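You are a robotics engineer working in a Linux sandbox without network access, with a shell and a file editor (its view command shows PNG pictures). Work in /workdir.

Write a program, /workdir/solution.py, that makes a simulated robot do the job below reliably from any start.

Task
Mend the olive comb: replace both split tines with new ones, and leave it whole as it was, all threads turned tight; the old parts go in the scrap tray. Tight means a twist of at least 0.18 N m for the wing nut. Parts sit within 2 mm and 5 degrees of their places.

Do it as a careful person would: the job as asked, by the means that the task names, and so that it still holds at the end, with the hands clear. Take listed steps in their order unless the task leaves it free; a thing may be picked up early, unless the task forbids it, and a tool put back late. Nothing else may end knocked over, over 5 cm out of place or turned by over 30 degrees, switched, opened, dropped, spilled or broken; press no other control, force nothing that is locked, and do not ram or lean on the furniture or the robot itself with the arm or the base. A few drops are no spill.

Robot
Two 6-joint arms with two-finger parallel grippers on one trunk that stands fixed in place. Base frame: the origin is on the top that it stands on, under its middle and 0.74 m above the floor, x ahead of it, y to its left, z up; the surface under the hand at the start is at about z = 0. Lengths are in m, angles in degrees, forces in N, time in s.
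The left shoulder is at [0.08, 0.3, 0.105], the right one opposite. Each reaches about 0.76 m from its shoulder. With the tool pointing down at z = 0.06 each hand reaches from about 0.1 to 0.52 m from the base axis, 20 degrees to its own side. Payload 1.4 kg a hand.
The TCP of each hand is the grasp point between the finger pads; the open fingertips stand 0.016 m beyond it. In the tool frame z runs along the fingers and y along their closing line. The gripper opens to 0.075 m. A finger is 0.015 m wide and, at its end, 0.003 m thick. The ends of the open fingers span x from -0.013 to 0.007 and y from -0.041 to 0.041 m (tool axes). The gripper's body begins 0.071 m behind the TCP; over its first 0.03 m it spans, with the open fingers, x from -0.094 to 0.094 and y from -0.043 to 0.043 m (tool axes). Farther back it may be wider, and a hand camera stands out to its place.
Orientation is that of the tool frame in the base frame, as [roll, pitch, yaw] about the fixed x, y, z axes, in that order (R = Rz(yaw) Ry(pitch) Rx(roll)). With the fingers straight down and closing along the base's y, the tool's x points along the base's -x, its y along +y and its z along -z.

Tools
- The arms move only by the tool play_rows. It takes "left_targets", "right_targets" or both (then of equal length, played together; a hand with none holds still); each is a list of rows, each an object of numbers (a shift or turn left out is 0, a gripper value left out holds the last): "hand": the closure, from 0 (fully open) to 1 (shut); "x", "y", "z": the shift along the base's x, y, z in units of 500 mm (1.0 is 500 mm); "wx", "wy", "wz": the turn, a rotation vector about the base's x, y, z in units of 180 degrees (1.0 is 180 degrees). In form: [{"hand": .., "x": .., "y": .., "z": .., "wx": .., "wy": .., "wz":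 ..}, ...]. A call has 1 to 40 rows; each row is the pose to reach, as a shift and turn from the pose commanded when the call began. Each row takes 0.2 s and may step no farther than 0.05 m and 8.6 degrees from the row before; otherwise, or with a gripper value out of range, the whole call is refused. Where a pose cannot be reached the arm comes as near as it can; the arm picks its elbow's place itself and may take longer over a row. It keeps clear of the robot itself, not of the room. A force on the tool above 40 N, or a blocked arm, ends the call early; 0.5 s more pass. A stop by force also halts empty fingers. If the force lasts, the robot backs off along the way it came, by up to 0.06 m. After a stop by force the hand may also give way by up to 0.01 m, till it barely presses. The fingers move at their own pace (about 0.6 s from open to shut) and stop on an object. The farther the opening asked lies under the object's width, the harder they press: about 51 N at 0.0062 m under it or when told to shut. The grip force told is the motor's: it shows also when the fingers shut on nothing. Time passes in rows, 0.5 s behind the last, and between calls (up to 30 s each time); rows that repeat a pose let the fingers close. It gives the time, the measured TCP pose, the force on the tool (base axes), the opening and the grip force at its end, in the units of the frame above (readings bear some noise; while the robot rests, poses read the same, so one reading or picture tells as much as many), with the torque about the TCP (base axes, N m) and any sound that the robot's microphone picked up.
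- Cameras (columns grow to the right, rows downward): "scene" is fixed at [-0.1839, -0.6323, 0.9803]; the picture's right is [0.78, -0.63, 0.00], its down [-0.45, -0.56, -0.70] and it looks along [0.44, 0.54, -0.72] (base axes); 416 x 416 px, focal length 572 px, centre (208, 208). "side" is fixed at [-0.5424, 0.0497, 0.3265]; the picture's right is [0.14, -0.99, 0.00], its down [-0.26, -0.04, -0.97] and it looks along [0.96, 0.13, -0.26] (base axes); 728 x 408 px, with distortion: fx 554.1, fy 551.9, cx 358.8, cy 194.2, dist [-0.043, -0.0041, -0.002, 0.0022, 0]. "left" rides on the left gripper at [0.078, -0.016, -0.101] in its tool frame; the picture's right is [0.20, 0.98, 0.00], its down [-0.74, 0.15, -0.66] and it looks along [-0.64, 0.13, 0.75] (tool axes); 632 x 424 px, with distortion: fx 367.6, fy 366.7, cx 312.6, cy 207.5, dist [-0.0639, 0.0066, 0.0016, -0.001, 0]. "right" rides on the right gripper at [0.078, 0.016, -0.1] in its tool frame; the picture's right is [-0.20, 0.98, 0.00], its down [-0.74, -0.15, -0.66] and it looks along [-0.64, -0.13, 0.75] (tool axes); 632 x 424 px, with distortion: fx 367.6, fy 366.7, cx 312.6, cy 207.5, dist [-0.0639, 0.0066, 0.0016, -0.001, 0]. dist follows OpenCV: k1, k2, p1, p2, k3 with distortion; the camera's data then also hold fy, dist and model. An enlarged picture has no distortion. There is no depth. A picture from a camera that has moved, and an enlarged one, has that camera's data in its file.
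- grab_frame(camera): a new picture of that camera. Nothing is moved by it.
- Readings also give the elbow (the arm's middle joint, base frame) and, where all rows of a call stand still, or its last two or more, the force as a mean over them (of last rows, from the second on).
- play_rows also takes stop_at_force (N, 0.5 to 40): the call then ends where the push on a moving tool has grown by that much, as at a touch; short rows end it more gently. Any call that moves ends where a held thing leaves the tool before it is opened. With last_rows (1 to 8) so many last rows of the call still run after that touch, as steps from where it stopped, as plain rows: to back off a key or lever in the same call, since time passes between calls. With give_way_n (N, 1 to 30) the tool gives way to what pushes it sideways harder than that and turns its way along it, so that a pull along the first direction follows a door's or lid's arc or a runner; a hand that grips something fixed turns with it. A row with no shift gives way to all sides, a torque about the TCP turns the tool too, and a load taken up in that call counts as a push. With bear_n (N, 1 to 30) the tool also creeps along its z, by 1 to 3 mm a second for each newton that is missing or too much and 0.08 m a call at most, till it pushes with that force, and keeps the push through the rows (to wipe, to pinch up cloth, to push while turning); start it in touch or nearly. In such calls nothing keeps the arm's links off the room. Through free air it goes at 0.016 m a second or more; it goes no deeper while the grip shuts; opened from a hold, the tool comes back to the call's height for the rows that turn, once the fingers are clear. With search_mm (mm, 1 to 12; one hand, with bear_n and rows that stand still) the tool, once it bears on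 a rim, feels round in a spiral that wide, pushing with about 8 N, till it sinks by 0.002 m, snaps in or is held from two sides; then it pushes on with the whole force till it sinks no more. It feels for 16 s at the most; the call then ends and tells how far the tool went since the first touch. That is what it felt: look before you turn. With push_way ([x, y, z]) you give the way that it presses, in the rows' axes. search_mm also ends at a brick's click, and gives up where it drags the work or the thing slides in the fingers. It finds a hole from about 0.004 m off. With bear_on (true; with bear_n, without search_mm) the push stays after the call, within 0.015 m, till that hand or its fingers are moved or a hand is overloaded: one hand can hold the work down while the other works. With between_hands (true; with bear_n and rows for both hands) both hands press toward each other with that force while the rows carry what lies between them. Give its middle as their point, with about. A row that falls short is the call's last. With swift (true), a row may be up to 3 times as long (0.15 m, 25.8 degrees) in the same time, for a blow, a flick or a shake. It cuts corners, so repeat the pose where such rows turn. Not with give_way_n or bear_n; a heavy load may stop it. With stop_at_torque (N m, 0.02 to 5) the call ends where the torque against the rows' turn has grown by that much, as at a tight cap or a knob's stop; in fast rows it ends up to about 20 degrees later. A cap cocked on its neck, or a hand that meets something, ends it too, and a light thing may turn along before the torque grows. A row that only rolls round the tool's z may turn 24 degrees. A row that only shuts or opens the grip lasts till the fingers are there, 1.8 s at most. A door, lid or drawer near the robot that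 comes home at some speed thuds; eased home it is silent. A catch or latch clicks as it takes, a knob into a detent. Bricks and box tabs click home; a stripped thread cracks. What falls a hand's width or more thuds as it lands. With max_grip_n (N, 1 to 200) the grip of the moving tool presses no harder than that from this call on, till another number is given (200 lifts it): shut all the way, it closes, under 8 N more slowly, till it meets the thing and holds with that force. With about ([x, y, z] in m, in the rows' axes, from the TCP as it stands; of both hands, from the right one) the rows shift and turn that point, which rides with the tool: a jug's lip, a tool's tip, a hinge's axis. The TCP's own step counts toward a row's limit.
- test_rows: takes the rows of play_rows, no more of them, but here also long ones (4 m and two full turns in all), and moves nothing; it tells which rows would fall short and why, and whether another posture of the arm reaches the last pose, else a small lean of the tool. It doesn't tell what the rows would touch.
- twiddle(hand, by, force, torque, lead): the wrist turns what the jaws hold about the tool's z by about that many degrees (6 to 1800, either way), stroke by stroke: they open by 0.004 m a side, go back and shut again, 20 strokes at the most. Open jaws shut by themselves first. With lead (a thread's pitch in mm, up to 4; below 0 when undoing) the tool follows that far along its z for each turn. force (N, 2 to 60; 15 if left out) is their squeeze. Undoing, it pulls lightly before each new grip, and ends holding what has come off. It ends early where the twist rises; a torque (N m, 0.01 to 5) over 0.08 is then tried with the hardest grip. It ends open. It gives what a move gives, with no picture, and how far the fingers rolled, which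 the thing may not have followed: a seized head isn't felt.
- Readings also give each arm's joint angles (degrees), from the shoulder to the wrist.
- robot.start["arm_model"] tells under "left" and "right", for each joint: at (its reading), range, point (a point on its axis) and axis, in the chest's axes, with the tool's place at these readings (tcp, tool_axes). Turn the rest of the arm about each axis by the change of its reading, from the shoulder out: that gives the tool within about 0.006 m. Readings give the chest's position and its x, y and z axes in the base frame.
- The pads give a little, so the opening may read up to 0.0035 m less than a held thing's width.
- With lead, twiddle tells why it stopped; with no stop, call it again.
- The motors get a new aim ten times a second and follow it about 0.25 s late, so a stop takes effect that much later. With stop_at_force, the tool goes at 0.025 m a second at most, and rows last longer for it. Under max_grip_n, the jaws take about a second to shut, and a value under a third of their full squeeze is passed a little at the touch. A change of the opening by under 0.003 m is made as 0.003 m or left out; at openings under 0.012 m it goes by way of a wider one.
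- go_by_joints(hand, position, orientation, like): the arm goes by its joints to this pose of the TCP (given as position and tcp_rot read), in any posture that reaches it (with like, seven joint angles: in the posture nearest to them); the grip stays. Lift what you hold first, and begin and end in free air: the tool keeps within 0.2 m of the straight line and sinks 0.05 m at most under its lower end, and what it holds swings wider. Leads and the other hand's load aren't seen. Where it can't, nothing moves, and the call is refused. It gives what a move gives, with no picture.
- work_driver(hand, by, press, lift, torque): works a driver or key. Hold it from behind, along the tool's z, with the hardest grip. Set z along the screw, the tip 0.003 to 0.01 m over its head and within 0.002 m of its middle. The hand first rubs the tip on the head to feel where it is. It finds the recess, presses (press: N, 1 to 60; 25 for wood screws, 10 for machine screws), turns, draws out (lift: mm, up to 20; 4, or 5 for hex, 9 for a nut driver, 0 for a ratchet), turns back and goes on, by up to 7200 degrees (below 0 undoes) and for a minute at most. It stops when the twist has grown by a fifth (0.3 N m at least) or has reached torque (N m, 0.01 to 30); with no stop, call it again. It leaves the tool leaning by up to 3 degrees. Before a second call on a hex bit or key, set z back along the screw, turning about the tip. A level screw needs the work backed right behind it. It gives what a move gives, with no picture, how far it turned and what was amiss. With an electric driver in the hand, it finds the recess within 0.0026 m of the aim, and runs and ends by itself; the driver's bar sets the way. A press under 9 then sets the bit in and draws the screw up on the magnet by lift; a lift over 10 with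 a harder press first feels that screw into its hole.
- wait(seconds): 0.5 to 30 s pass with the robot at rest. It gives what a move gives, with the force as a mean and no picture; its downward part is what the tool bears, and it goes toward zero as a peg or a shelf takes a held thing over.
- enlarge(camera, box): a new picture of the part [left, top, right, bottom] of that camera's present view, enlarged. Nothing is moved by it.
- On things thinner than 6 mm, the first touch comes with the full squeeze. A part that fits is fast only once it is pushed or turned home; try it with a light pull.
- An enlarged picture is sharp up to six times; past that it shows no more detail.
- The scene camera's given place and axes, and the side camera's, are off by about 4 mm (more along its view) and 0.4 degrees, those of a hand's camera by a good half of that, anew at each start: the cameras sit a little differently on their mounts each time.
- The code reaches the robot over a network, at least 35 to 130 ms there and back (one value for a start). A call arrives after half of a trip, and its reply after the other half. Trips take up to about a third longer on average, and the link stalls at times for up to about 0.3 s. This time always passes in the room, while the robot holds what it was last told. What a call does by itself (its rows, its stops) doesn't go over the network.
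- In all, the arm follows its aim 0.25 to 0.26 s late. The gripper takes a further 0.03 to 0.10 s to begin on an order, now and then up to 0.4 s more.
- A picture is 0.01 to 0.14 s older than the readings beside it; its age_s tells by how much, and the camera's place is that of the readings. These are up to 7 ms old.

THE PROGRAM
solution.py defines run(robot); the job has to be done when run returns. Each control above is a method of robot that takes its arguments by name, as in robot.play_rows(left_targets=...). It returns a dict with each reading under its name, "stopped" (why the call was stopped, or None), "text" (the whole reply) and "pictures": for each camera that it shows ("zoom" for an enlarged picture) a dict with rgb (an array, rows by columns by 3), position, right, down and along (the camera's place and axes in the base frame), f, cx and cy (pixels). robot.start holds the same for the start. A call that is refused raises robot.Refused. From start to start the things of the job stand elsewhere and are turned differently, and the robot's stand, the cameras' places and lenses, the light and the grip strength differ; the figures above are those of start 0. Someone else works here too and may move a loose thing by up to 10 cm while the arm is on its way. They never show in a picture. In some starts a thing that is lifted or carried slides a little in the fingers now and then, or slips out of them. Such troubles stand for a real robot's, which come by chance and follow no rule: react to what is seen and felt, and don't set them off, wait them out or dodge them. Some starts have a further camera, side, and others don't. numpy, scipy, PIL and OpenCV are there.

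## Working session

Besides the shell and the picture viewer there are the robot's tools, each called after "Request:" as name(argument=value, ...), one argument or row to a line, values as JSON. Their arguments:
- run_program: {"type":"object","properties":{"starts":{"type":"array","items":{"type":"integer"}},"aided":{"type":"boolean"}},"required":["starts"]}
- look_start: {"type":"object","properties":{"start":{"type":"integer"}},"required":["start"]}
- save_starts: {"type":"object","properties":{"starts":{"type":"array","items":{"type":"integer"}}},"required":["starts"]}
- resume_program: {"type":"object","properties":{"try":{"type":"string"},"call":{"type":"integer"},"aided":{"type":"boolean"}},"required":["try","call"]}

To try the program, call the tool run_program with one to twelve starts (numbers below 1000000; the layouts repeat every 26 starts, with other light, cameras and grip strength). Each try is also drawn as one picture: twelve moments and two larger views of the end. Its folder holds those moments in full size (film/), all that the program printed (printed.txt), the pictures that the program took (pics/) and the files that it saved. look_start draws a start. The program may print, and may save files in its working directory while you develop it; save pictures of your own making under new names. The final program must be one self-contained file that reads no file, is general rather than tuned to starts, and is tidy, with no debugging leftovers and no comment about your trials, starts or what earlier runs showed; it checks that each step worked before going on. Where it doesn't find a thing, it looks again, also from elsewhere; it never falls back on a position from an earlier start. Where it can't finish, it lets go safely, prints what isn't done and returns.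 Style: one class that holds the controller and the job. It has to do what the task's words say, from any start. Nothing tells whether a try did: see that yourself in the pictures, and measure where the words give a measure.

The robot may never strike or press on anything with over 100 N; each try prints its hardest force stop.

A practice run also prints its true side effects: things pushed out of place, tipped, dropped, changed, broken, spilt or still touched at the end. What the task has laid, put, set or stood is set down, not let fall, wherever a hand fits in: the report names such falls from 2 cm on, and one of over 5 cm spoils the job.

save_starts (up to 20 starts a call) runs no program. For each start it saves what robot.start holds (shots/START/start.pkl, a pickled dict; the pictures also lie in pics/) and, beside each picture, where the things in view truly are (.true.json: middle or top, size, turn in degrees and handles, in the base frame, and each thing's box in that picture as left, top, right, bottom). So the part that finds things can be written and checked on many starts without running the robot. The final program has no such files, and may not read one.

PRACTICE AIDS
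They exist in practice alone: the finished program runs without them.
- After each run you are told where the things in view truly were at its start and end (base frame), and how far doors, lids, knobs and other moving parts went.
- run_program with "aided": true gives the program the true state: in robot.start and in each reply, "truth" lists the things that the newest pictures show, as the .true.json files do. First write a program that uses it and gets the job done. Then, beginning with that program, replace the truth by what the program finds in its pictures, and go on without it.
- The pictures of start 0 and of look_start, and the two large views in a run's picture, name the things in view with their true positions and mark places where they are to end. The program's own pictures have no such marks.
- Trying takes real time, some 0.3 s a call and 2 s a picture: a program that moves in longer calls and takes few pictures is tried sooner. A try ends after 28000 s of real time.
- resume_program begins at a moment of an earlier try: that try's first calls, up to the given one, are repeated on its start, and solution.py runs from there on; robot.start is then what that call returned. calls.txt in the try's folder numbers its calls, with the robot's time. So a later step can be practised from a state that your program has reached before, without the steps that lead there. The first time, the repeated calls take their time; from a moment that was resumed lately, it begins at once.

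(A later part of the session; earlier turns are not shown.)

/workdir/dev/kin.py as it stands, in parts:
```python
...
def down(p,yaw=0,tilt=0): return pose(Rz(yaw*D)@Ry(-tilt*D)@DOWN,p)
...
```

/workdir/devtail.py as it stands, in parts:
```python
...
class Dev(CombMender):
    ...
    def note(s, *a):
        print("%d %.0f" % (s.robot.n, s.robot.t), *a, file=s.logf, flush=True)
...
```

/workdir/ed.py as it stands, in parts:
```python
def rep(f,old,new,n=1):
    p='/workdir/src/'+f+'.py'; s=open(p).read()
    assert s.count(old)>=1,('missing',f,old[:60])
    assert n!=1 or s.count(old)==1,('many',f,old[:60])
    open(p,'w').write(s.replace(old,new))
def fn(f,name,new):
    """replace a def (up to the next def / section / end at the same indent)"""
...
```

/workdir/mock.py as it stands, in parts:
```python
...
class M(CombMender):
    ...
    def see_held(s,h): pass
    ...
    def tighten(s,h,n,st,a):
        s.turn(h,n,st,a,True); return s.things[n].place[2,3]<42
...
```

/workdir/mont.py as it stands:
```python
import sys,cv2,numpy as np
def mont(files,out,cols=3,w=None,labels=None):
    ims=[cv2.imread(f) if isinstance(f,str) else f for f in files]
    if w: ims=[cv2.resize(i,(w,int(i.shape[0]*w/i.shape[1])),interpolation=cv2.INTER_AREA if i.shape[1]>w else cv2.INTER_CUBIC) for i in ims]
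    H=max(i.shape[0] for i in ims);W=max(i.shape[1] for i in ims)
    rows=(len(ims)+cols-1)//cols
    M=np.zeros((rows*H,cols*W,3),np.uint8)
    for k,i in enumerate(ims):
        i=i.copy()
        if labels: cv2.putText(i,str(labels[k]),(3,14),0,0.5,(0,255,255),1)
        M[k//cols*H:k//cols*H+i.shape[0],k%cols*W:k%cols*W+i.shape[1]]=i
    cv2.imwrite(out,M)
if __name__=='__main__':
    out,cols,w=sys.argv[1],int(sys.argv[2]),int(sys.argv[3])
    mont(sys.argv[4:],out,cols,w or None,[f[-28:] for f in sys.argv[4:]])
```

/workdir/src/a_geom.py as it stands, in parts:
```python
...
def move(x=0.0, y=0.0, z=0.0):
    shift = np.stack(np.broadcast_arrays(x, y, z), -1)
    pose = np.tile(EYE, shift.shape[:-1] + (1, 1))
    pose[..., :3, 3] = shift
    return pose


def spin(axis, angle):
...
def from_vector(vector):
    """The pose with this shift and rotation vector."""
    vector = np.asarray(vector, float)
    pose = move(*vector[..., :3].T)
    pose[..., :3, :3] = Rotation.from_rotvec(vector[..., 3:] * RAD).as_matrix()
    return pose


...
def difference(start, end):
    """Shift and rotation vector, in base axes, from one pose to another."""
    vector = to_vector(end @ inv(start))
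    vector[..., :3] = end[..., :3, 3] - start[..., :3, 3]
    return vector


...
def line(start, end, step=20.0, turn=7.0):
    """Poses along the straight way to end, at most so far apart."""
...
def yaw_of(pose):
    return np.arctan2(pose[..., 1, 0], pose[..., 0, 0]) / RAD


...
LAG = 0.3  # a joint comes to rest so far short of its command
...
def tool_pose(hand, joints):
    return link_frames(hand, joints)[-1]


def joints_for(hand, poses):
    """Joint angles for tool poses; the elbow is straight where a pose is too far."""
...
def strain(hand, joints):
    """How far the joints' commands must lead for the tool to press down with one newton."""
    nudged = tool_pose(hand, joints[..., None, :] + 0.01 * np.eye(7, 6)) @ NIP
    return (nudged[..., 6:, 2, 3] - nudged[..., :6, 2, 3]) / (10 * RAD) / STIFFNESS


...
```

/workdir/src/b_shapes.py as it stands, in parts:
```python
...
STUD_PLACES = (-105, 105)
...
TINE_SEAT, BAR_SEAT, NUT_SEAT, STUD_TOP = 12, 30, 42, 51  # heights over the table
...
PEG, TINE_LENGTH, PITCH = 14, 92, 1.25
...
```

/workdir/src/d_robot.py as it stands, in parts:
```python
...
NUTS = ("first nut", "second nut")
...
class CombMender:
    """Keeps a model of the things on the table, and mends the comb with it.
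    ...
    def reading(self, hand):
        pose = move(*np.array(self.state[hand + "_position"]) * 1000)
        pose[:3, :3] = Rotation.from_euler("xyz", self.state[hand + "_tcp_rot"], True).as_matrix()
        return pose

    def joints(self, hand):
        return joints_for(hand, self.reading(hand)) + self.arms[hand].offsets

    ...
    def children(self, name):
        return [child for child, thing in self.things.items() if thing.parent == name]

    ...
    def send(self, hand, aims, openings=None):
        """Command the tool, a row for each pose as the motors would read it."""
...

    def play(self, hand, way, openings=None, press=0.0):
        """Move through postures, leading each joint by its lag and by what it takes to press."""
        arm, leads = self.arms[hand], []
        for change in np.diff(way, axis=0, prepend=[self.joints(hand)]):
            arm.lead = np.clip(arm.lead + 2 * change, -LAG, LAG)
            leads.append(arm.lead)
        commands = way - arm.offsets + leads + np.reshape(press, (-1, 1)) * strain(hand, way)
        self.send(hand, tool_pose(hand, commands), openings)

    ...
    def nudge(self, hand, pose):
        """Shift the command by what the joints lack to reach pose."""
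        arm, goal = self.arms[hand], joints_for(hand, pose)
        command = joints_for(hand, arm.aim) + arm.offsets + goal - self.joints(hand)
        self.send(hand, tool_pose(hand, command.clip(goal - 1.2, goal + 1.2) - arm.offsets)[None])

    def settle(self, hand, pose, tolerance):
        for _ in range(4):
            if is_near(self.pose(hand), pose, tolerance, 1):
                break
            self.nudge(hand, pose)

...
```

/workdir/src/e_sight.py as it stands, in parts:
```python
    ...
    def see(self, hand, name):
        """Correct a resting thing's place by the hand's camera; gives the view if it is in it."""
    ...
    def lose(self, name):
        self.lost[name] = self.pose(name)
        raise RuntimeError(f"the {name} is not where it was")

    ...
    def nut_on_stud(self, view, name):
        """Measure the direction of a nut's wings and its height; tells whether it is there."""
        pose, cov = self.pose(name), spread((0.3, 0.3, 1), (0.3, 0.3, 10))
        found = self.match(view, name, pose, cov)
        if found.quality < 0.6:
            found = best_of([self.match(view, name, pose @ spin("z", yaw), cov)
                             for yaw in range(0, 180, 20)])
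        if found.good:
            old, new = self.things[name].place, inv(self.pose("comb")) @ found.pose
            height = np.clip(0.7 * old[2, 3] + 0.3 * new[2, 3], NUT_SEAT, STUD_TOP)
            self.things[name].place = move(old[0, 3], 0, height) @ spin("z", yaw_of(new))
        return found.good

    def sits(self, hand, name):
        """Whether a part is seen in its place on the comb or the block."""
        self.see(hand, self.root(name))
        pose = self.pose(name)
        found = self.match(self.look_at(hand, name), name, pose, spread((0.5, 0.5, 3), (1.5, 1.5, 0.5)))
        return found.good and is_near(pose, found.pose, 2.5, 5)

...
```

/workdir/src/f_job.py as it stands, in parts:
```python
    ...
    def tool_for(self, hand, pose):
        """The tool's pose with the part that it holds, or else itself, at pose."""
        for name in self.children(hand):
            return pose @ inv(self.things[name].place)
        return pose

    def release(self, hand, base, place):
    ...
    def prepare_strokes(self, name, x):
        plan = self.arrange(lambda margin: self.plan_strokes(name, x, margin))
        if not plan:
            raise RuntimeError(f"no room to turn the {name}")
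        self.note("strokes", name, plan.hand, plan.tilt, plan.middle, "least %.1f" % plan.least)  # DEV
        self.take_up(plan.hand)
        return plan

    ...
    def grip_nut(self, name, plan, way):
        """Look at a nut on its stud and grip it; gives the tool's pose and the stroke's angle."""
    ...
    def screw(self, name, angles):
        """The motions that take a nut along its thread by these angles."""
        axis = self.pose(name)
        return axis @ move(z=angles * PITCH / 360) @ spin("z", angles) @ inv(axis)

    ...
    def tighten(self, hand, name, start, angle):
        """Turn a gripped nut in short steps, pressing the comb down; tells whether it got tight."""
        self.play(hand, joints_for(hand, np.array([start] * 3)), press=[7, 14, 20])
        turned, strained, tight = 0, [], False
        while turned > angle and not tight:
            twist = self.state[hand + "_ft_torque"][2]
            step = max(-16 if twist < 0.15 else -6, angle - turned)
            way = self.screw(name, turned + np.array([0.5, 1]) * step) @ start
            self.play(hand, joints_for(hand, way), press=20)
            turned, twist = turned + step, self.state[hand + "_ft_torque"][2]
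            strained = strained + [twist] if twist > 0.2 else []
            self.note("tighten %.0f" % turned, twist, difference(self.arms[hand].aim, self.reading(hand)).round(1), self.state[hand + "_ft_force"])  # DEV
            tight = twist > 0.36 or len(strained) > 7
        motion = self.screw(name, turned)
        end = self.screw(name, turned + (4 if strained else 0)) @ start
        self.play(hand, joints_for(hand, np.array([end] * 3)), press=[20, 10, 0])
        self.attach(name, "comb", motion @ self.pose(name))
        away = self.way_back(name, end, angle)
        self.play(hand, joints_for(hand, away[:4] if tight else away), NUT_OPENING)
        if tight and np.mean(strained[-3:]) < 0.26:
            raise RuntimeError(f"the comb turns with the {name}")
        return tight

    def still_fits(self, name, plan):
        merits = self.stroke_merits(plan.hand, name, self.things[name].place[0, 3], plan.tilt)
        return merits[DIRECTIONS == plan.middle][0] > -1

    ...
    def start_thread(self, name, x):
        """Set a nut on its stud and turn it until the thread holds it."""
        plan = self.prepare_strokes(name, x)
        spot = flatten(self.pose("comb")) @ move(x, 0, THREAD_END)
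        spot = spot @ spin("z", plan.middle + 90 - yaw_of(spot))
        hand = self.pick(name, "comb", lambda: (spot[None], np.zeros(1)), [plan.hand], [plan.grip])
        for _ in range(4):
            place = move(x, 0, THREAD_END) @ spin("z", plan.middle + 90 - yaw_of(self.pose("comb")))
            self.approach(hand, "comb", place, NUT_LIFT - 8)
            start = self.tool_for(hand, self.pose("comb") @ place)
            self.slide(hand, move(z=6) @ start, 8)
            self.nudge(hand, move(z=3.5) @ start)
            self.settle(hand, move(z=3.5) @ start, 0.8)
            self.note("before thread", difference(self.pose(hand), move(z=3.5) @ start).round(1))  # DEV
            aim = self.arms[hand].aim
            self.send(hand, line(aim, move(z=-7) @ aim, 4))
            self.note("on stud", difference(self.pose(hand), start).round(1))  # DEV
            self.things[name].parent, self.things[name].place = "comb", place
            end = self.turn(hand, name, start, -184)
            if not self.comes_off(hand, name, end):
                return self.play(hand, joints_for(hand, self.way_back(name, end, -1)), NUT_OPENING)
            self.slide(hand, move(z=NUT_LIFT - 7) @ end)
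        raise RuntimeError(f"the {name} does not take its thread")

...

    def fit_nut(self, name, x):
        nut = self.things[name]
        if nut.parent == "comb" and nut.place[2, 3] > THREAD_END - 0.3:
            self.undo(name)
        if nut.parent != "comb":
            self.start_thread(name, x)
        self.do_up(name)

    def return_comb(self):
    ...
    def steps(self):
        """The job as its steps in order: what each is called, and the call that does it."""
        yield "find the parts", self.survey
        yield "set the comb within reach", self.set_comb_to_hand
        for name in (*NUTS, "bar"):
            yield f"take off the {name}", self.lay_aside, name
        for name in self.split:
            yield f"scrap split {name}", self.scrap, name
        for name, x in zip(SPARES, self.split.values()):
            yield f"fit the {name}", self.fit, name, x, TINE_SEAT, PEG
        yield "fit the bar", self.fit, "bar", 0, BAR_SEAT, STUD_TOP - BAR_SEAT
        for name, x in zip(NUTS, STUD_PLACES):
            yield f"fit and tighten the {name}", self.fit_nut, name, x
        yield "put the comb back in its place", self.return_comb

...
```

```bash
cd /workdir && cat > t.py <<'E'
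from nu import *
import os
run='runs/024_start4'
log=pickle.load(open(run+'/calls.pkl','rb'))
ks=sorted(int(f[:4]) for f in os.listdir(run+'/k') if f[0]=='0' and f.endswith('pkl'))
last=None
for n,k,a,r in log:
    if n<478 or n not in ks: continue
    d=pickle.load(open(f'{run}/k/{n:04d}.pkl','rb'))
    nuts=[(round(t['centre'][1]*1000),round(t['centre'][2]*1000)-11,t['yaw'],t['tilt']) for t in r['truth'] if t['name']=='wing nut']
    bar=[(t['centre'][2],t['tilt']) for t in r['truth'] if t['name']=='keeper bar']
    print(n,round(r.get('time_s',0)),nuts,bar,[(round(d['things'][q].place[2,3],1) if d['things'][q].place is not None else None,d['things'][q].parent) for q in NUTS])
E
python3 t.py | cut -c1-170; awk '$1>=655' runs/024_start4/log.txt | grep -v tighten | cut -c1-150 | head -40
```

```text
480 0 [(46, 0, -34.0, 0), (127, 0, -34.0, 0)] [(0.036, 0)] [(np.float64(0.0), None), (np.float64(0.0), None)]
481 0 [(46, 0, -34.0, 0), (127, 0, -34.0, 0)] [(0.036, 0)] [(np.float64(0.0), None), (np.float64(0.0), None)]
483 0 [(46, 0, -34.0, 0), (127, 0, -34.0, 0)] [(0.036, 0)] [(np.float64(0.0), None), (np.float64(0.0), None)]
485 0 [(46, 0, -34.0, 0), (127, 0, -34.0, 0)] [(0.036, 0)] [(np.float64(0.7), None), (np.float64(0.0), None)]
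495 0 [(165, 71, 66.0, 1), (127, 0, -34.0, 0)] [(0.036, 0)] [(np.float64(17.2), 'left'), (np.float64(0.0), None)]
496 0 [(165, 71, 66.0, 1), (127, 0, -34.0, 0)] [(0.036, 0)] [(np.float64(16.9), 'left'), (np.float64(0.0), None)]
506 0 [(165, 52, -98.0, 1), (127, 0, -34.0, 0)] [(0.038, 1)] [(np.float64(16.7), 'left'), (np.float64(0.0), None)]
510 0 [(164, 49, -98.0, 0), (127, 0, -34.0, 0)] [(0.036, 0)] [(np.float64(48.9), 'comb'), (np.float64(0.0), None)]
512 0 [(164, 49, -98.0, 0), (127, 0, -34.0, 0)] [(0.036, 0)] [(np.float64(48.8), 'comb'), (np.float64(0.0), None)]
516 0 [(164, 48, 72.0, 0), (127, 0, -34.0, 0)] [(0.036, 0)] [(np.float64(48.2), 'comb'), (np.float64(0.0), None)]
521 0 [(164, 48, -119.0, 0), (127, 0, -34.0, 0)] [(0.036, 0)] [(np.float64(47.6), 'comb'), (np.float64(0.0), None)]
525 0 [(164, 47, 62.0, 0), (127, 0, -34.0, 0)] [(0.036, 0)] [(np.float64(46.9), 'comb'), (np.float64(0.0), None)]
529 0 [(164, 46, -119.0, 0), (127, 0, -34.0, 0)] [(0.036, 0)] [(np.float64(46.3), 'comb'), (np.float64(0.0), None)]
534 0 [(164, 46, 61.0, 0), (127, 0, -34.0, 0)] [(0.036, 0)] [(np.float64(45.7), 'comb'), (np.float64(0.0), None)]
538 0 [(164, 45, -118.0, 0), (127, 0, -34.0, 0)] [(0.036, 0)] [(np.float64(45.1), 'comb'), (np.float64(0.0), None)]
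543 0 [(164, 45, 61.0, 0), (127, 0, -34.0, 0)] [(0.036, 0)] [(np.float64(44.4), 'comb'), (np.float64(0.0), None)]
547 0 [(164, 44, -119.0, 0), (127, 0, -34.0, 0)] [(0.036, 0)] [(np.float64(43.8), 'comb'), (np.float64(0.0), None)]
551 0 [(164, 43, 62.0, 0), (127, 0, -34.0, 0)] [(0.036, 0)] [(np.float64(43.2), 'comb'), (np.float64(0.0), None)]
555 0 [(164, 43, -119.0, 0), (127, 0, -34.0, 0)] [(0.036, 0)] [(np.float64(42.6), 'comb'), (np.float64(0.0), None)]
573 0 [(164, 42, 61.0, 0), (127, 0, -34.0, 0)] [(0.036, 0)] [(np.float64(42.0), 'comb'), (np.float64(0.0), None)]
592 0 [(164, 41, -118.0, 0), (127, 0, -34.0, 0)] [(0.037, 1)] [(np.float64(41.4), 'comb'), (np.float64(0.0), None)]
613 0 [(164, 41, 62.0, 0), (127, 0, -34.0, 0)] [(0.038, 2)] [(np.float64(41.4), 'comb'), (np.float64(0.0), None)]
631 0 [(164, 40, -117.0, 0), (127, 0, -34.0, 0)] [(0.04, 3)] [(np.float64(41.4), 'comb'), (np.float64(0.0), None)]
650 0 [(164, 40, 84.0, 0), (127, 0, -34.0, 0)] [(0.04, 4)] [(np.float64(41.4), 'comb'), (np.float64(0.0), None)]
664 0 [(164, 40, 48.0, 0), (127, 0, -34.0, 0)] [(0.04, 4)] [(np.float64(41.8), 'comb'), (np.float64(0.0), None)]
674 0 [(164, 40, 48.0, 0), (-47, 69, 24.0, 1)] [(0.04, 4)] [(np.float64(41.8), 'comb'), (np.float64(18.3), 'left')]
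675 0 [(164, 40, 48.0, 0), (-47, 69, 24.0, 1)] [(0.04, 4)] [(np.float64(41.8), 'comb'), (np.float64(18.3), 'left')]
685 0 [(164, 40, 48.0, 0), (-46, 58, -162.0, 1)] [(0.04, 4)] [(np.float64(41.8), 'comb'), (np.float64(23.9), 'left')]
688 0 [(164, 40, 48.0, 0), (-47, 54, -163.0, 4)] [(0.04, 4)] [(np.float64(41.8), 'comb'), (np.float64(48.9), 'comb')]
696 0 [(164, 40, 51.0, 0), (-47, 54, 1.0, 4)] [(0.04, 4)] [(np.float64(41.8), 'comb'), (np.float64(48.1), 'comb')]
697 0 [(164, 40, 51.0, 0), (-47, 54, 1.0, 4)] [(0.04, 4)] [(np.float64(41.8), 'comb'), (np.float64(48.1), 'comb')]
701 0 [(164, 40, 51.0, 0), (-47, 54, 1.0, 4)] [(0.04, 4)] [(np.float64(41.8), 'comb'), (np.float64(48.9), 'comb')]
702 0 [(164, 40, 51.0, 0), (-47, 54, 1.0, 4)] [(0.04, 4)] [(np.float64(41.8), 'comb'), (np.float64(48.9), 'comb')]
703 0 [(164, 40, 51.0, 0), (-47, 54, 1.0, 4)] [(0.04, 4)] [(np.float64(41.8), 'comb'), (np.float64(48.9), 'comb')]
705 0 [(164, 40, 51.0, 0), (-47, 54, 1.0, 4)] [(0.04, 4)] [(np.float64(41.8), 'comb'), (None, None)]
662 846 strokes second nut left 6 114.0 least 3.2
662 846 pick second nut left cost 6.2 rank 0
664 849 match left second nut q 0.71 n 250 [ 2.9 -1.4  0.2 -0.1  0.5 -0.3] False
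670 854 closed on second nut 16.0
672 856 closed on second nut 16.0
674 859 match left second nut q 0.68 n 173 [ 0.7 -0.8 -0.1  0.4 -1.   0.4] False
675 859 match left comb q 0.58 n 722 [-2.3 -1.8  1.   0.5 -0.2 -2. ] False
675 859 match left comb q 0.58 n 720 [-2.2 -1.7  0.5  0.5 -0.4 -2. ] True
681 865 before thread [ 0.2  0.6 -1.6  0.2  0.1  0. ]
682 866 on stud [ 0.1  0.7 -4.9  0.3  0.2  0.1]
685 871 match left comb q 0.59 n 523 [-1.8  2.3  0.8  0.8 -0.7  0.3] False
685 871 match left comb q 0.59 n 524 [-1.8  2.3  0.8  0.8 -0.7  0.3] True
685 871 pull second nut 48.9 -> 52.3
687 876 strokes second nut left 6 108.0 least 3.2
688 876 match left comb q 0.58 n 844 [ 0.6 -0.9  1.1  0.7 -0.3 -0.1] False
688 876 match left comb q 0.58 n 844 [ 0.6 -0.9  1.   0.7 -0.4 -0.1] True
688 876 match left second nut q 0.63 n 106 [-0.2  0.3 -0.4 -0.1 -0.1 -1.1] False
694 883 closed on second nut 16.0
696 889 match left comb q 0.55 n 885 [ 0.2 -0.1  1.5  0.7 -0.7 -0.1] False
696 889 match left comb q 0.55 n 885 [ 0.2 -0.1  1.6  0.7 -0.6 -0.1] True
697 889 spot left comb 0.46 [322.  60. -95.]
697 889 match left comb q 0.55 n 882 [-0.1  1.3  1.7  0.7 -0.6 -0.9] False
697 889 spot left comb 0.38 [322.  61.  86.]
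697 889 match left comb q 0.51 n 838 [-0.2 -1.2  1.9 -0.7  0.4 -1.3] False
697 889 spot left comb 0.32 [322.  18. -92.]
697 889 match left second nut q 0.15 n 97 [-0.   0.1  0.1 -0.  -0.   4.3] False
697 889 match left second nut q 0.15 n 97 [-0.   0.1  0.1 -0.  -0.   4.3] False
697 889 match left second nut q 0.16 n 93 [ 0.   0.1 -0.1 -0.   0.  -8.9] False
697 889 match left second nut q 0.15 n 111 [ 0.1 -0.  -0.4  0.   0.   5.3] False
697 889 match left second nut q 0.15 n 106 [ 0.1 -0.  -0.5  0.   0.   2. ] False
697 889 match left second nut q 0.16 n 98 [-0.   0.1  0.5 -0.  -0.  -3.6] False
697 889 match left second nut q 0.12 n 93 [ 0.  -0.  -0.3  0.   0.  -2.3] False
697 889 match left second nut q 0.15 n 96 [ 0.  -0.1 -0.4  0.   0.   3.5] False
697 889 match left second nut q 0.10 n 91 [ 0.  -0.  -0.   0.   0.  -1.5] False
697 889 match left second nut q 0.19 n 90 [-0.  -0.1 -0.4  0.  -0.  -1.5] False
697 889 TROUBLE RuntimeError: the second nut is not where it was ['insist', 'fit_nut', 'do_up', 'grip_nut', 'lose']
701 898 match left comb q 0.65 n 701 [ 0.4  0.6  1.3  0.4 -0.6 -0.3] False
701 898 match left second nut q 0.19 n 63 [-0.   0.  -0.1  0.  -0.  -1.5] False
701 898 match left second nut q 0.19 n 63 [-0.   0.  -0.1  0.  -0.  -1.5] False
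701 898 match left second nut q 0.22 n 67 [ 0.   0.  -0.  -0.   0.   5.3] False
```

```bash
cd /workdir && awk '$1>=701' runs/024_start4/log.txt | grep -v "match left second" | cut -c1-170 | head -20; sed -n 300,311p src/f_job.py; cat ed.py; cat mock.py | head -80
```

```text
701 898 match left comb q 0.65 n 701 [ 0.4  0.6  1.3  0.4 -0.6 -0.3] False
702 898 match left comb q 0.64 n 700 [-0.1 -0.2  1.3  0.3 -0.6  0. ] False
705 900 spot left second nut 0.78 [345.   9.  16.]
705 900 spot left second nut 0.78 [ 344.    9. -163.]
705 900 spot left second nut 0.73 [ 348.   41. -157.]
705 900 TROUBLE RuntimeError: no free way for the left arm ['insist', 'recover', 'seek', 'travel', 'route']
705 900 ===== end
            self.see(hand, "comb")
            free = (inv(self.pose("comb")) @ self.pose(name))[2, 3] > STUD_TOP + 3
            self.note("pull", name, "%.1f -> %.1f" % (place[2, 3], (inv(self.pose("comb")) @ self.pose(name))[2, 3]))  # DEV
        finally:
            self.things[name].seats["comb"] = place
            if not free:
                self.things[name].parent, self.things[name].place = "comb", place
        if free:
            return True
        self.slide(hand, pose, 6)
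        self.things["comb"].place = self.level("comb")
        return False
def rep(f,old,new,n=1):
    p='/workdir/src/'+f+'.py'; s=open(p).read()
    assert s.count(old)>=1,('missing',f,old[:60])
    assert n!=1 or s.count(old)==1,('many',f,old[:60])
    open(p,'w').write(s.replace(old,new))
def fn(f,name,new):
    """replace a def (up to the next def / section / end at the same indent)"""
    import re
    p='/workdir/src/'+f+'.py'; s=open(p).read()
    m=re.search(r'^( *)def '+name+r'\(',s,re.M); assert m,('missing',f,name)
    ind=m.group(1); e=re.compile(r'\n+(?=^ {0,%d}[^ \n)])'%len(ind),re.M).search(s,m.end())
    end=e.start() if e else len(s.rstrip('\n'))
    a=m.start()
    if not new.strip(): s=s[:a].rstrip('\n')+s[end:]
    else: s=s[:a]+new.strip('\n')+s[end:]
    open(p,'w').write(s)
from nu import *
import traceback
class Fake:
    class Refused(Exception): pass
    def __init__(s,st):
        s.start=pickle.load(open(f'/workdir/shots/{st}/start.pkl','rb')); s.st=dict(s.start); s.t=0; s.cmd={}; s.worst=(99,)
    def set(s,h,T):
        s.cmd[h]=T; s.st=dict(s.st); s.st[h+'_position']=T[:3,3]/1000; s.st[h+'_tcp_rot']=Rotation.from_matrix(T[:3,:3]).as_euler('xyz',True); s.st.update(stopped=None,text='',time_s=s.t)
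    def go_by_joints(s,hand,position,orientation,like): s.t+=1; s.set(hand,s.m.reading(hand)); return s.st
    def play_rows(s,swift=False,**k):
        (key,rows),=k.items(); h=key.split('_')[0]; C=s.cmd[h]; P=[C]
        for r in rows:
            T=from_vector([0,0,0,r['wx']*180,r['wy']*180,r['wz']*180])@C; T[:3,3]=C[:3,3]+500*np.array([r['x'],r['y'],r['z']]); d=difference(P[-1],T); P.append(T)
            if norm(d[:3])>(150 if swift else 50) or norm(d[3:])>(25.8 if swift else 8.6): raise Exception('step too long %s'%d)
            if 'hand' in r: s.st[h+'_gripper_width']=(1-r['hand'])*.075 or s.shut
        q=joints_for(h,np.array(P[1:])); room=joint_room(q).min()
        if room<-1.2: print('   LIMIT',s.m.title,room.round(1),q[joint_room(q).argmin()])
        s.t+=.2*len(rows)+.6; s.set(h,P[-1]); return s.st
class M(CombMender):
    def note(s,*a):
        if a[0]=='relay': s.out.append('relay')
        if a[0] in('slide comb by',): s.out.append('slide%s'%a[1])
        if a[0]=='strokes': s.out.append('%s%d:%s'%(a[2][0],a[3],a[5][6:]))
        if a[0]=='pick': s.out.append('%s/%s'%(a[2][0],a[3].split()[3]))
        if V: print('  ',*a)
    def checkpoint(s,t): s.title=t
    def keep(s,v): pass
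    def find(s,*n):
        for k,T in truth(s.n).items(): s.things[k].place=T
    def calibrate(s,h):
        av=[]
        for i in range(5): s.travel(h,s.viewpoint(h,s.landmarks('comb'),75,av),75); av.append(s.joints(h))
        s.arms[h].calibrated=True; s.orange={'tine 2':[0],'tine 5':[0],'tine 1':[1]}
    def see(s,h,n): return 1
    def see_held(s,h): pass
    def nut_on_stud(s,v,n): return 1
    def grips(s,h,n): s.robot.shut=np.mean(HANDLING[s.things[n].kind].widths)/1000+.001; s.grip(h,0); return 1
    def slide_comb(s,g): s.robot.shut=.047; CombMender.slide_comb(s,g)
    def comes_off(s,h,n,p):
        if s.things[n].place[2,3]>49.5: s.attach(n,h,s.pose(n)); s.slide(h,move(z=11)@p); return True
    def tighten(s,h,n,st,a):
        s.turn(h,n,st,a,True); return s.things[n].place[2,3]<42
    def insert(s,h,place,depth): s.slide(h,s.tool_for(h,s.pose('comb')@place)); s.release(h,'comb',place)
    def route(s,h,g,o):
        try: return CombMender.route(s,h,g,o)
        except RuntimeError:
            e=np.array([s.joints(h),g]); print('   ROUTE',s.title,e,s.clearance(h,e,o),s.clearance(h,e,o,(),False),tool_pose(h,e)[:,:3,3],o); pickle.dump((s.things,s.arms,s.state,h,g,o),open('/tmp/route.pkl','wb')); raise
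    def choose(s,h,P,c,*a,**k):
        r=CombMender.choose(s,h,P,c,*a,**k)
        if r[0] is None and V and sys._getframe(1).f_code.co_name=='bring':
            q=joints_for(h,P); ok=joint_room(q)>1.5; print('   bring',len(P),ok.sum(),np.sort(s.clearance(h,q[ok],a[1],(),False))[-5:] if ok.any() else '')
        return r
    def park(s,h,*a):
        CombMender.park(s,h,*a)
        if V or len(s.out)<1: s.out.append('P%s%s'%(h[0],s.pose(h)[:2,3].round().astype(int)))
    def trouble(s):
        s.nr+=1
        if V: print(traceback.format_exc()[-0:].count('line'))
        if s.nr>3: print(s.n,*s.out,'FAILED',s.title); sys.exit()
V='v' in sys.argv
for n in ([int(a) for a in sys.argv[1:] if a!='v'] or range(26)):
    r=Fake(n); m=r.m=M(r); m.n=n; m.out=[]; m.nr=0; t0=time.time(); m.mend()
    print(n,*m.out,'sim %.0f cpu %.0f'%(r.t,time.time()-t0),flush=True)
```

```bash
cd /workdir && cat > e1.py <<'E'
from ed import *
rep('d_robot','def play(self, hand, way, openings=None, press=0.0):','def play(self, hand, way, openings=None, press=0.0, trim=0.0):')
rep('d_robot','''        commands = way - arm.offsets + leads + np.reshape(press, (-1, 1)) * strain(hand, way)
        self.send(hand, tool_pose(hand, commands), openings)''','''        pressing = np.reshape(press, (-1, 1)) * strain(hand, way)
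        self.send(hand, tool_pose(hand, way - arm.offsets + leads + pressing + trim), openings)''')
fn('d_robot','slide','''
    def slide(self, hand, pose, step=20, trim=0.0):
        self.play(hand, joints_for(hand, line(self.pose(hand), pose, step)), trim=trim)
''')
fn('f_job','insert','''
    def hover(self, hand, place, tolerance):
        """Bring the part held to rest at a place over the comb, true to the picture.

        Each joint comes in from the same side every time, so that its friction and play repeat.
        Gives the trim of the joints' commands that makes up for them on the way down.
        """
        name, = self.children(hand)
        heights, swings = np.array([(10, 7, 4, 2, 0.7, 0), (0.6, 0.3, 0, 0, 0, 0)])
        sides, trim = None, np.zeros(6)
        for turn in range(6):
            poses = move(z=heights) @ self.tool_for(hand, self.pose("comb") @ place)
            way = joints_for(hand, poses)
            sides = sides if turn else np.where(way[-1] < way[0] - 0.02, -1, 1)
            way -= swings[:, None] * sides
            lead_in = joints_for(hand, line(self.pose(hand), poses[0], 16))[:-1]
            self.play(hand, np.vstack([lead_in, way[0], way]), trim=trim)
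            trim = (trim + way[-1] - self.joints(hand)).clip(-0.7, 0.7)
            self.see_held(hand)
            self.see(hand, "comb")
            miss = difference(self.pose(name), self.pose("comb") @ place)
            self.note("hover", miss.round(1), trim.round(2))  # DEV
            if norm(miss[:2]) < tolerance + 0.1 * turn and np.abs(miss[2:]).max() < 2:
                break
        return trim

    def sinks(self, hand, by, trim):
        """Go straight down; tells whether the hand got there."""
        goal = move(z=-by) @ self.pose(hand)
        self.slide(hand, goal, 4, trim)
        self.note("sinks", by, difference(self.pose(hand), goal).round(1), self.state[hand + "_ft_force"])  # DEV
        return self.pose(hand)[2, 3] < goal[2, 3] + 3

    def insert(self, hand, place, depth):
        """Lower the part held into its place in the comb, which it enters depth above that."""
        name, = self.children(hand)
        bias = np.zeros(3)
        for attempt in range(6):
            aside = bias + np.r_[self.rng.normal(0, 0.3 * max(attempt - 1, 0), 2), depth + 4.5]
            trim = self.hover(hand, move(*aside) @ place, 0.45)
            if self.sinks(hand, 12, trim):
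                seat = self.tool_for(hand, self.pose("comb") @ move(*bias) @ place)[2, 3]
                self.sinks(hand, self.pose(hand)[2, 3] - seat + 3, trim)
                if self.pose(hand)[2, 3] < seat + 3:
                    self.release(hand, "comb", place)
                    return self.sits(hand, name) or self.lose(name)
            # A part that stands on the rim shows how far off its range from the camera was judged.
            self.see_held(hand)
            self.see(hand, "comb")
            foot, eye = ((inv(self.pose("comb")) @ pose)[:3, 3]
                         for pose in (self.pose(name), self.pose(hand) @ self.arms[hand].mount))
            above = foot[2] - place[2, 3] - depth
            if abs(above) < 3.5:
                bias = (foot - eye) * above / (foot - eye)[2]
            self.note("bias", (foot - place[:3, 3]).round(1), bias.round(1))  # DEV
        raise RuntimeError(f"the {name} does not go into its place")
''')
rep('f_job','''self.fit, "bar", 0, BAR_SEAT, STUD_TOP - BAR_SEAT
        for name, x in zip(NUTS, STUD_PLACES):
            yield f"fit and tighten the {name}", self.fit_nut, name, x
''','''self.fit, "bar", 0, BAR_SEAT, TINE_SEAT + TINE_LENGTH - BAR_SEAT
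        # The bar rests on the tines' collars and would tip under one tight nut.
        yield f"run down the {NUTS[0]}", self.fit_nut, NUTS[0], STUD_PLACES[0], False
        for name, x in zip(NUTS[::-1], STUD_PLACES[::-1]):
            yield f"tighten the {name}", self.fit_nut, name, x, True
''')
rep('f_job','def fit_nut(self, name, x):','def fit_nut(self, name, x, tight):')
rep('f_job','        self.do_up(name)\n','        self.do_up(name, tight)\n')
fn('f_job','do_up','''
    def do_up(self, name, tight):
        """Turn a nut down until it is tight, or else until it is just short of the bar."""
        plan = None
        for _ in range(20):
            if not plan or not self.still_fits(name, plan):
                plan = self.prepare_strokes(name, self.things[name].place[0, 3])
            start, angle = self.grip_nut(name, plan, -1)
            free = (NUT_SEAT + 0.3 - self.things[name].place[2, 3]) * 360 / PITCH
            if free < angle - 60 * tight:
                self.turn(plan.hand, name, start, angle, let_go=True)
            elif not tight:
                return self.turn(plan.hand, name, start, min(free, -1), let_go=True)
            elif self.tighten(plan.hand, name, start, angle):
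                return None
        raise RuntimeError(f"the {name} does not get tight")
''')
rep('f_job','''            start = self.tool_for(hand, self.pose("comb") @ place)
            self.slide(hand, move(z=6) @ start, 8)
            self.nudge(hand, move(z=3.5) @ start)
            self.settle(hand, move(z=3.5) @ start, 0.8)
            self.note("before thread", difference(self.pose(hand), move(z=3.5) @ start).round(1))  # DEV
            aim = self.arms[hand].aim
            self.send(hand, line(aim, move(z=-7) @ aim, 4))
            self.note("on stud", difference(self.pose(hand), start).round(1))  # DEV
''','''            trim = self.hover(hand, move(z=5) @ place, 0.8)
            start = self.tool_for(hand, self.pose("comb") @ place)
            self.sinks(hand, 8, trim)
            if self.pose(hand)[2, 3] > start[2, 3] + 3:
                raise RuntimeError(f"the {name} does not go onto its stud")
''')
rep('e_sight','np.clip(0.7 * old[2, 3] + 0.3 * new[2, 3], NUT_SEAT, STUD_TOP)','np.clip(0.7 * old[2, 3] + 0.3 * new[2, 3], NUT_SEAT - 1, STUD_TOP)')
rep('f_job','''            self.note("tighten %.0f" % turned, twist, difference(self.arms[hand].aim, self.reading(hand)).round(1), self.state[hand + "_ft_force"])  # DEV
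''','''            self.twists = getattr(self, "twists", []) + ["%.0f:%.2f" % (-turned, twist)]  # DEV
''')
rep('f_job','''        motion = self.screw(name, turned)
''','''        self.note("tighten", name, "z %.1f" % self.things[name].place[2, 3], *self.twists); self.twists = []  # DEV
        motion = self.screw(name, turned)
''')
rep('e_sight','''            self.things[name].place = move(old[0, 3], 0, height) @ spin("z", yaw_of(new))
''','''            self.things[name].place = move(old[0, 3], 0, height) @ spin("z", yaw_of(new))
            self.note("height %.2f seen %.2f" % (old[2, 3], new[2, 3]))  # DEV
''')
E
python3 e1.py && grep -n "self.slide(.*openings\|self.slide(.*OPENING" src/*.py; python3 build.py resume=022_start4:314 && cat build.py lg.sh
```

```text
resume 022_start4 314
2023 lines
"""build.py [final] [stop=TITLE] [troubles=N] [resume=RUN:CALL] [extra=file]"""
import sys,re,base64,zlib,glob
o=dict((a.split('=',1)+[1])[:2] for a in sys.argv[1:])
parts=[open(f).read().strip('\n') for f in sorted(glob.glob('/workdir/src/?_*.py'))]
src=''
for p in parts: src+=('' if not src else '\n\n' if p.startswith(' ') else '\n\n\n')+p
src+='\n'
if 'final' in o:
    src=''.join(l for l in src.splitlines(True) if '# DEV' not in l)
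else:
    saved=''
    if 'resume' in o:
        r,c=o['resume'].split(':'); d,=glob.glob(f'/workdir/runs/{r}*'); saved=base64.b64encode(zlib.compress(open(f'{d}/k/cp{int(c):04d}.pkl','rb').read())).decode(); print('resume',d.split('/')[-1],c)
    src+=f"\nSAVED={saved!r}\nSTOP={o.get('stop','')!r}\nTROUBLES={o.get('troubles',0)}\n"+open('/workdir/devtail.py').read()
    if 'extra' in o: src+=open(o['extra']).read()
compile(src,'solution.py','exec'); open('/workdir/solution.py','w').write(src); print(len(src.splitlines()),'lines')
# lg.sh RUN [extra regex]
cd /workdir/runs; for d in $1*; do echo "--- $d"; grep -E "=====|TROUBLE|TEXT|Error|slide comb|relay${2:+|$2}" $d/log.txt | cut -c1-${3:-140}; done
```

Request:
resume_program(
  try="022_start4",
  call=314,
  aided=true,
)

```text
start 4: the program ran to its end; ended at 706 s after 191 calls; force stops 0; side effects: none; picture: runs/025_start4/film.png
truly, at the start (base frame, m): olive comb middle [0.329, 0.002, 0.026], turned -93.0 degrees; tine middle [0.336, 0.119, 0.058], turned -93.0 degrees; tine middle [0.275, 0.265, 0.054], turned -90.0 degrees; tine middle [0.333, 0.072, 0.058], turned -93.0 degrees; tine middle [0.331, 0.048, 0.058], turned -93.0 degrees; tine middle [0.275, 0.215, 0.054], turned -90.0 degrees; tine middle [0.329, 0.0, 0.058], turned -93.0 degrees; keeper bar middle [0.332, 0.06, 0.036], turned -93.0 degrees; wing nut middle [0.338, 0.164, 0.053], turned -93.0 degrees; wing nut middle [0.326, -0.045, 0.053], turned -93.0 degrees; split tine middle [0.334, 0.096, 0.058], turned -93.0 degrees; split tine middle [0.33, 0.024, 0.058], turned -93.0 degrees; scrap tray top [0.35, -0.386, 0.004], turned -85.0 degrees; scrap tray middle [0.35, -0.386, 0.014], turned -85.0 degrees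; leaflet middle [0.554, -0.053, 0.133], turned -102.0 degrees
truly, at the end (base frame, m): olive comb middle [0.329, 0.001, 0.026], turned -93.0 degrees; tine middle [0.336, 0.119, 0.058], turned -95.0 degrees; tine middle [0.334, 0.095, 0.058], turned -95.0 degrees; tine middle [0.333, 0.071, 0.058], turned -95.0 degrees; tine middle [0.331, 0.047, 0.058], turned -96.0 degrees; tine middle [0.33, 0.023, 0.058], turned -96.0 degrees; tine middle [0.329, -0.001, 0.058], turned -96.0 degrees; keeper bar middle [0.332, 0.059, 0.036], turned -93.0 degrees; wing nut middle [0.339, 0.164, 0.053], turned -180.0 degrees; wing nut middle [0.22, 0.127, 0.011], turned -34.0 degrees; split tine middle [0.307, -0.389, 0.01], turned 141.0 degrees; split tine middle [0.372, -0.383, 0.01], turned 172.0 degrees; scrap tray top [0.349, -0.386, 0.004], turned -85.0 degrees; scrap tray middle [0.349, -0.386, 0.014], turned -85.0 degrees; leaflet middle [0.554, -0.053, 0.133], turned -102.0 degrees
Trouble: the left arm was stopped: None
stopped for study
```

```bash
cd /workdir && bash lg.sh 025 "hover|sinks|bias|pull|height|closed" 200 | head -90
```

```text
--- 025_start4
314 461 ===== fit the first spare cpu 0
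322 470 closed on first spare 9.0
324 472 closed on first spare 9.0
328 476 closed on first spare 9.0
331 479 hover [-0.6  1.3 -0.4  0.4 -0.2 -0.1] [ 0.1   0.05  0.    0.15 -0.01  0.18]
334 481 hover [-0.4 -1.2 -0.5 -0.  -0.3  0.2] [-0.09  0.24 -0.09  0.06  0.13 -0.11]
337 484 hover [-1.4 -0.4 -0.3  0.1 -0.2 -0.1] [-0.31  0.14  0.16  0.08  0.27 -0.37]
340 486 hover [ 0.7  1.2  0.5 -0.2 -0.1  0.2] [-0.07 -0.05  0.34 -0.01  0.22 -0.38]
343 488 hover [ 0.2 -0.8 -1.1  0.  -0.2 -0.6] [-0.05  0.18  0.27 -0.22  0.05  0.16]
346 491 hover [-0.2 -0.5  1.6 -0.3  0.1  0.3] [-0.03  0.14 -0.01  0.09 -0.06 -0.21]
347 493 sinks 12 [-0.3  0.3 -1.1  0.1  0.2  0.1] [0.2, -0.2, 1.2]
348 494 sinks 9.00511893745157 [-0.2  0.7 -2.1 -0.1 -0.1 -0.1] [-0.6, -0.6, 2.7]
353 497 ===== fit the second spare cpu 3
361 506 closed on second spare 8.200000000000001
363 508 closed on second spare 8.200000000000001
367 514 closed on second spare 8.200000000000001
370 516 hover [-1.  -0.2  0.1  0.2 -0.2  0.3] [-0.09 -0.    0.    0.07 -0.06 -0.2 ]
373 519 hover [ 0.4 -0.6  0.6 -0.1 -0.6  0.1] [-0.23 -0.08  0.02 -0.03  0.09 -0.4 ]
376 521 hover [-0.3  0.5  0.3  0.1  0.  -0.1] [-0.08  0.09 -0.21  0.22 -0.   -0.09]
377 523 sinks 12 [ 0.  -0.2 -1.9  0.1 -0.   0. ] [-1.2, 0.0, 1.1]
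378 524 sinks 11.14589997080725 [-0.2  0.2 -2.4 -0.   0.   0. ] [0.2, 0.0, 2.6]
383 527 ===== fit the bar cpu 6
388 534 closed on bar 33.5
390 536 closed on bar 33.5
394 539 closed on bar 33.5
397 542 hover [ 0.4 -0.7  4.  -0.6 -0.9  0.3] [-0.11 -0.7   0.17 -0.19  0.04 -0.37]
400 544 hover [ 1.6 -0.4  1.4 -0.3 -0.3 -0.1] [ 0.07 -0.66 -0.23 -0.07 -0.1  -0.14]
403 546 hover [ 0.2 -0.3  0.8  0.1 -0.  -0.2] [ 0.03 -0.47 -0.69  0.33 -0.11  0.08]
404 548 sinks 12 [-1.1  0.6 -1.   0.1  0.1  0.1] [2.1, -2.9, -0.5]
405 552 sinks 69.70049924501632 [  0.   -1.  -23.9   0.5   0.9   0.1] [0.9, -2.3, 12.3]
407 552 bias [ 0.3  0.6 20.5] [0. 0. 0.]
410 556 hover [-4.5  0.9  3.2 -0.8 -3.4 -0.2] [-0.08 -0.66  0.13 -0.07 -0.02 -0.14]
413 558 hover [ 0.7 -0.2  0.7  0.1 -0.2  0.1] [-0.19 -0.6  -0.11  0.1   0.2  -0.28]
416 561 hover [ 0.1  0.8 -2.2  0.   0.2  0. ] [-0.03 -0.59  0.37 -0.25  0.11 -0.14]
419 563 hover [ 0.3 -1.5  1.8  0.  -0.2 -0.2] [-0.23 -0.42 -0.27  0.12  0.2  -0.08]
422 566 hover [ 0.5  0.5 -1.6 -0.3  0.2  0.2] [ 0.07 -0.45  0.12 -0.26 -0.16 -0.04]
423 567 sinks 12 [-0.3 -0.4  2.  -0.1 -0.1  0. ] [3.3, -2.4, 0.0]
424 572 sinks 69.12063922034618 [ 0.2 -0.6 -3.8  0.4  0.4 -0.2] [-0.4, -0.6, 2.3]
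429 576 ===== run down the first nut cpu 8
439 586 closed on first nut 16.0
441 588 closed on first nut 16.0
447 594 hover [-0.7 -0.4  0.5  0.  -0.1 -0.1] [-0.23  0.03 -0.22  0.46  0.18 -0.29]
450 596 hover [ 0.7 -0.   1.  -0.2 -0.  -0.1] [-0.06 -0.06 -0.26  0.37  0.07 -0.09]
451 597 sinks 8 [-0.4  0.5 -3.5 -0.   0.   0. ] [1.2, -1.2, 4.8]
454 602 pull first nut 48.9 -> 52.4
458 608 height 48.86 seen 48.68
460 610 closed on first nut 16.0
462 617 height 48.18 seen 48.05
465 620 closed on first nut 16.0
467 626 height 47.51 seen 47.47
470 630 closed on first nut 16.0
472 636 height 46.87 seen 46.86
474 638 closed on first nut 16.0
476 645 height 46.24 seen 46.31
479 648 closed on first nut 16.0
481 654 height 45.64 seen 45.64
484 658 closed on first nut 16.0
486 664 height 45.01 seen 45.07
488 666 closed on first nut 16.0
490 673 height 44.40 seen 44.37
492 676 closed on first nut 16.0
494 682 height 43.77 seen 43.80
496 684 closed on first nut 16.0
498 691 height 43.15 seen 43.17
500 693 closed on first nut 16.0
502 699 height 42.53 seen 42.49
504 702 closed on first nut 16.0
505 706 TEXT None time_s: 705.7 | left_position: [0.3359, 0.1596, 0.088] | left_tcp_rot: [-179.8, 17.2, -92.0] | left_ft_force: [-2.3, 1.4, -0.7] | left_ft_torque: [0.02, 0.01, -0.01] | left_gripper_w
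505 706 TROUBLE RuntimeError: the left arm was stopped: None ['insist', 'fit_nut', 'do_up', 'turn', 'play', 'send']
505 706 ===== end
```

```bash
cd /workdir && cat > t.py <<'E'
from nu import *
import os
out=[]
for run in('022_start4','022_start3','022_start24'):
    log=pickle.load(open(f'runs/{run}/calls.pkl','rb')); aim={}
    for n,k,a,r in log:
        if k=='go_by_joints':
            T=move(*np.array(a['position'])*1000); T[:3,:3]=Rotation.from_euler('xyz',a['orientation'],True).as_matrix(); aim[a['hand']]=T
        if k=='play_rows':
            key,=[q for q in a if q.endswith('targets')]; h=key.split('_')[0]; C=aim[h]; P=[C]
            for w in a[key]:
                T=from_vector([0,0,0,w['wx']*180,w['wy']*180,w['wz']*180])@C; T[:3,3]=C[:3,3]+500*np.array([w['x'],w['y'],w['z']]); P.append(T)
            aim[h]=P[-1]; q=joints_for(h,np.array(P)); T=move(*np.array(r[h+'_position'])*1000); T[:3,:3]=Rotation.from_euler('xyz',r[h+'_tcp_rot'],True).as_matrix()
            if len(q)>3 and r[h+'_gripper_width']>.017: out.append(np.c_[q[-1]-joints_for(h,T),q[-1]-q[-2],q[-2]-q[-3]])
A=np.array(out)
for j in range(6):
    e,v,u=A[:,j].T; s=''
    for lo,hi in((.1,.4),(.4,.8),(.8,1.5),(1.5,3),(3,20)):
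        k=(abs(v)>lo)&(abs(v)<hi)&(u*v>0); z=e[k]*np.sign(v[k]); s+=' | %4.2f+-%4.2f b%5.2f(%d)'%(z.mean(),z.std(),e[k].mean(),k.sum()) if k.sum()>3 else ' | -'
    print(j+1,s)
E
python3 t.py; python3 - <<'E'
import pickle
log=pickle.load(open('/workdir/runs/025_start4/calls.pkl','rb'))
n,k,a,r=log[-1]; print(r['text'][-400:]); print(r['left_joint angles'])
E
```

```text
1  | 0.26+-0.14 b-0.09(26) | 0.25+-0.06 b-0.02(6) | 0.23+-0.19 b 0.05(22) | 0.17+-0.17 b-0.09(11) | 0.09+-0.40 b 0.12(7)
2  | 0.36+-0.37 b-0.13(26) | 0.48+-0.27 b 0.23(57) | 0.60+-0.28 b-0.26(49) | 0.47+-0.24 b 0.24(39) | 0.54+-0.26 b-0.09(6)
3  | 0.50+-0.31 b 0.03(9) | 0.64+-0.41 b 0.41(4) | 0.47+-0.28 b-0.20(42) | 0.41+-0.27 b 0.12(141) | 0.63+-0.40 b-0.30(8)
4  | 0.08+-0.30 b 0.06(16) | 0.20+-0.24 b 0.11(21) | 0.34+-0.31 b-0.11(23) | 0.29+-0.30 b-0.17(93) | 0.30+-0.43 b 0.14(51)
5  | 0.29+-0.16 b 0.05(11) | 0.29+-0.17 b-0.28(54) | 0.51+-0.12 b-0.16(10) | 0.44+-0.21 b-0.01(14) | 0.51+-0.17 b 0.01(13)
6  | - | 0.06+-0.42 b 0.19(7) | 0.40+-0.15 b-0.07(4) | 0.34+-0.44 b-0.15(22) | 0.27+-0.28 b 0.18(82)
131.1]
right_ft_force: [1.3, -0.1, -1.6]
right_ft_torque: [-0.04, -0.03, -0.03]
right_gripper_width: 0.0211
right_grasp_force: 0.0
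right_joint angles: [-50.4, -15.1, 0.0, 105.2, 73.8, 87.8, -1.5]
right_elbow: [0.0289, -0.262, 0.3601]
left joints allow a turn about the tool's z of: [240.0, 0.0]
chest position: [0.0001, -0.0001, 0.1051]
chest axes: [[1.0, 0.0, 0.0], [0.0, 1.0, 0.0], [0.0, 0.0, 1.0]]
[28.2, 11.3, 0.0, 99.5, 76.8, 105.5, 117.2]
```

```bash
cd /workdir && cat > /tmp/x1.py <<'E'

def _insert(self, hand, place, depth):
    name, = self.children(hand)
    for label, heights, swings in (("A", (10, 7, 4, 2, 0.7, 0), (0.6, 0.3, 0, 0, 0, 0)), ("B", (10, 7, 4, 2, 0.7, 0), (0,)*6), ("C", (12, 6, 0), (0.6, 0.3, 0)), ("D", (12, 6, 0), (0, 0, 0)), ("E", (12, 0), (0.6, 0))):
        heights, swings = np.array(heights), np.array(swings); trim = np.zeros(6); M = []; E = []
        self.slide(hand, self.tool_for(hand, self.pose("comb") @ move(4, -3, depth + 30) @ place))
        for turn in range(8):
            goal = move(z=depth + 6) @ place
            poses = move(z=heights) @ self.tool_for(hand, self.pose("comb") @ goal)
            way = joints_for(hand, poses)
            sides = sides if turn else np.where(way[-1] < way[0] - 0.02, -1, 1)
            way -= swings[:, None] * sides
            self.play(hand, np.vstack([way[0], way[0], way]), trim=trim)
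            E.append(trim + way[-1] - self.joints(hand))
            trim = (trim + (way[-1] - self.joints(hand)) * (0.5 if turn else 0.8)).clip(-0.7, 0.7)
            self.see(hand, "comb")
            M.append(difference(self.pose(name), self.pose("comb") @ goal))
        self.note("EXP", label, norm(np.array(M)[:, :2], axis=1).round(1), np.array(M)[1:, 5].std().round(2), "lag", (np.mean(E, 0) * sides + LAG).round(2), np.std(E, 0).round(2))
    raise KeyboardInterrupt
CombMender.insert = _insert
E
python3 build.py resume=022_start4:314 extra=/tmp/x1.py
```

```text
resume 022_start4 314
2043 lines
```

Request:
resume_program(
  try="022_start4",
  call=314,
  aided=true,
)

```text
start 4: the program ran to its end; ended at 559 s after 99 calls; force stops 0; side effects: comb tine is still touched; picture: runs/026_start4/film.png
truly, at the start (base frame, m): olive comb middle [0.329, 0.002, 0.026], turned -93.0 degrees; tine middle [0.336, 0.119, 0.058], turned -93.0 degrees; tine middle [0.275, 0.265, 0.054], turned -90.0 degrees; tine middle [0.333, 0.072, 0.058], turned -93.0 degrees; tine middle [0.331, 0.048, 0.058], turned -93.0 degrees; tine middle [0.275, 0.215, 0.054], turned -90.0 degrees; tine middle [0.329, 0.0, 0.058], turned -93.0 degrees; keeper bar middle [0.332, 0.06, 0.036], turned -93.0 degrees; wing nut middle [0.338, 0.164, 0.053], turned -93.0 degrees; wing nut middle [0.326, -0.045, 0.053], turned -93.0 degrees; split tine middle [0.334, 0.096, 0.058], turned -93.0 degrees; split tine middle [0.33, 0.024, 0.058], turned -93.0 degrees; scrap tray top [0.35, -0.386, 0.004], turned -85.0 degrees; scrap tray middle [0.35, -0.386, 0.014], turned -85.0 degrees; leaflet middle [0.554, -0.053, 0.133], turned -102.0 degrees
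truly, at the end (base frame, m): olive comb middle [0.33, 0.0, 0.026], turned -93.0 degrees; tine middle [0.336, 0.118, 0.058], turned -93.0 degrees; tine middle [0.275, 0.265, 0.054], turned -90.0 degrees; tine middle [0.334, 0.07, 0.058], turned -94.0 degrees; tine middle [0.332, 0.046, 0.058], turned -94.0 degrees; tine middle [0.331, 0.026, 0.073], turned -93.0 degrees; tine middle [0.33, -0.001, 0.058], turned -93.0 degrees; keeper bar middle [0.162, -0.045, 0.006], turned -67.0 degrees; wing nut middle [0.221, 0.046, 0.011], turned -34.0 degrees; wing nut middle [0.22, 0.127, 0.011], turned -34.0 degrees; split tine middle [0.307, -0.389, 0.01], turned 141.0 degrees; split tine middle [0.372, -0.383, 0.01], turned 172.0 degrees; scrap tray top [0.349, -0.386, 0.004], turned -85.0 degrees; leaflet middle [0.554, -0.053, 0.133], turned -102.0 degrees; scrap tray middle [0.349, -0.386, 0.014], turned -85.0 degrees
stopped for study
```

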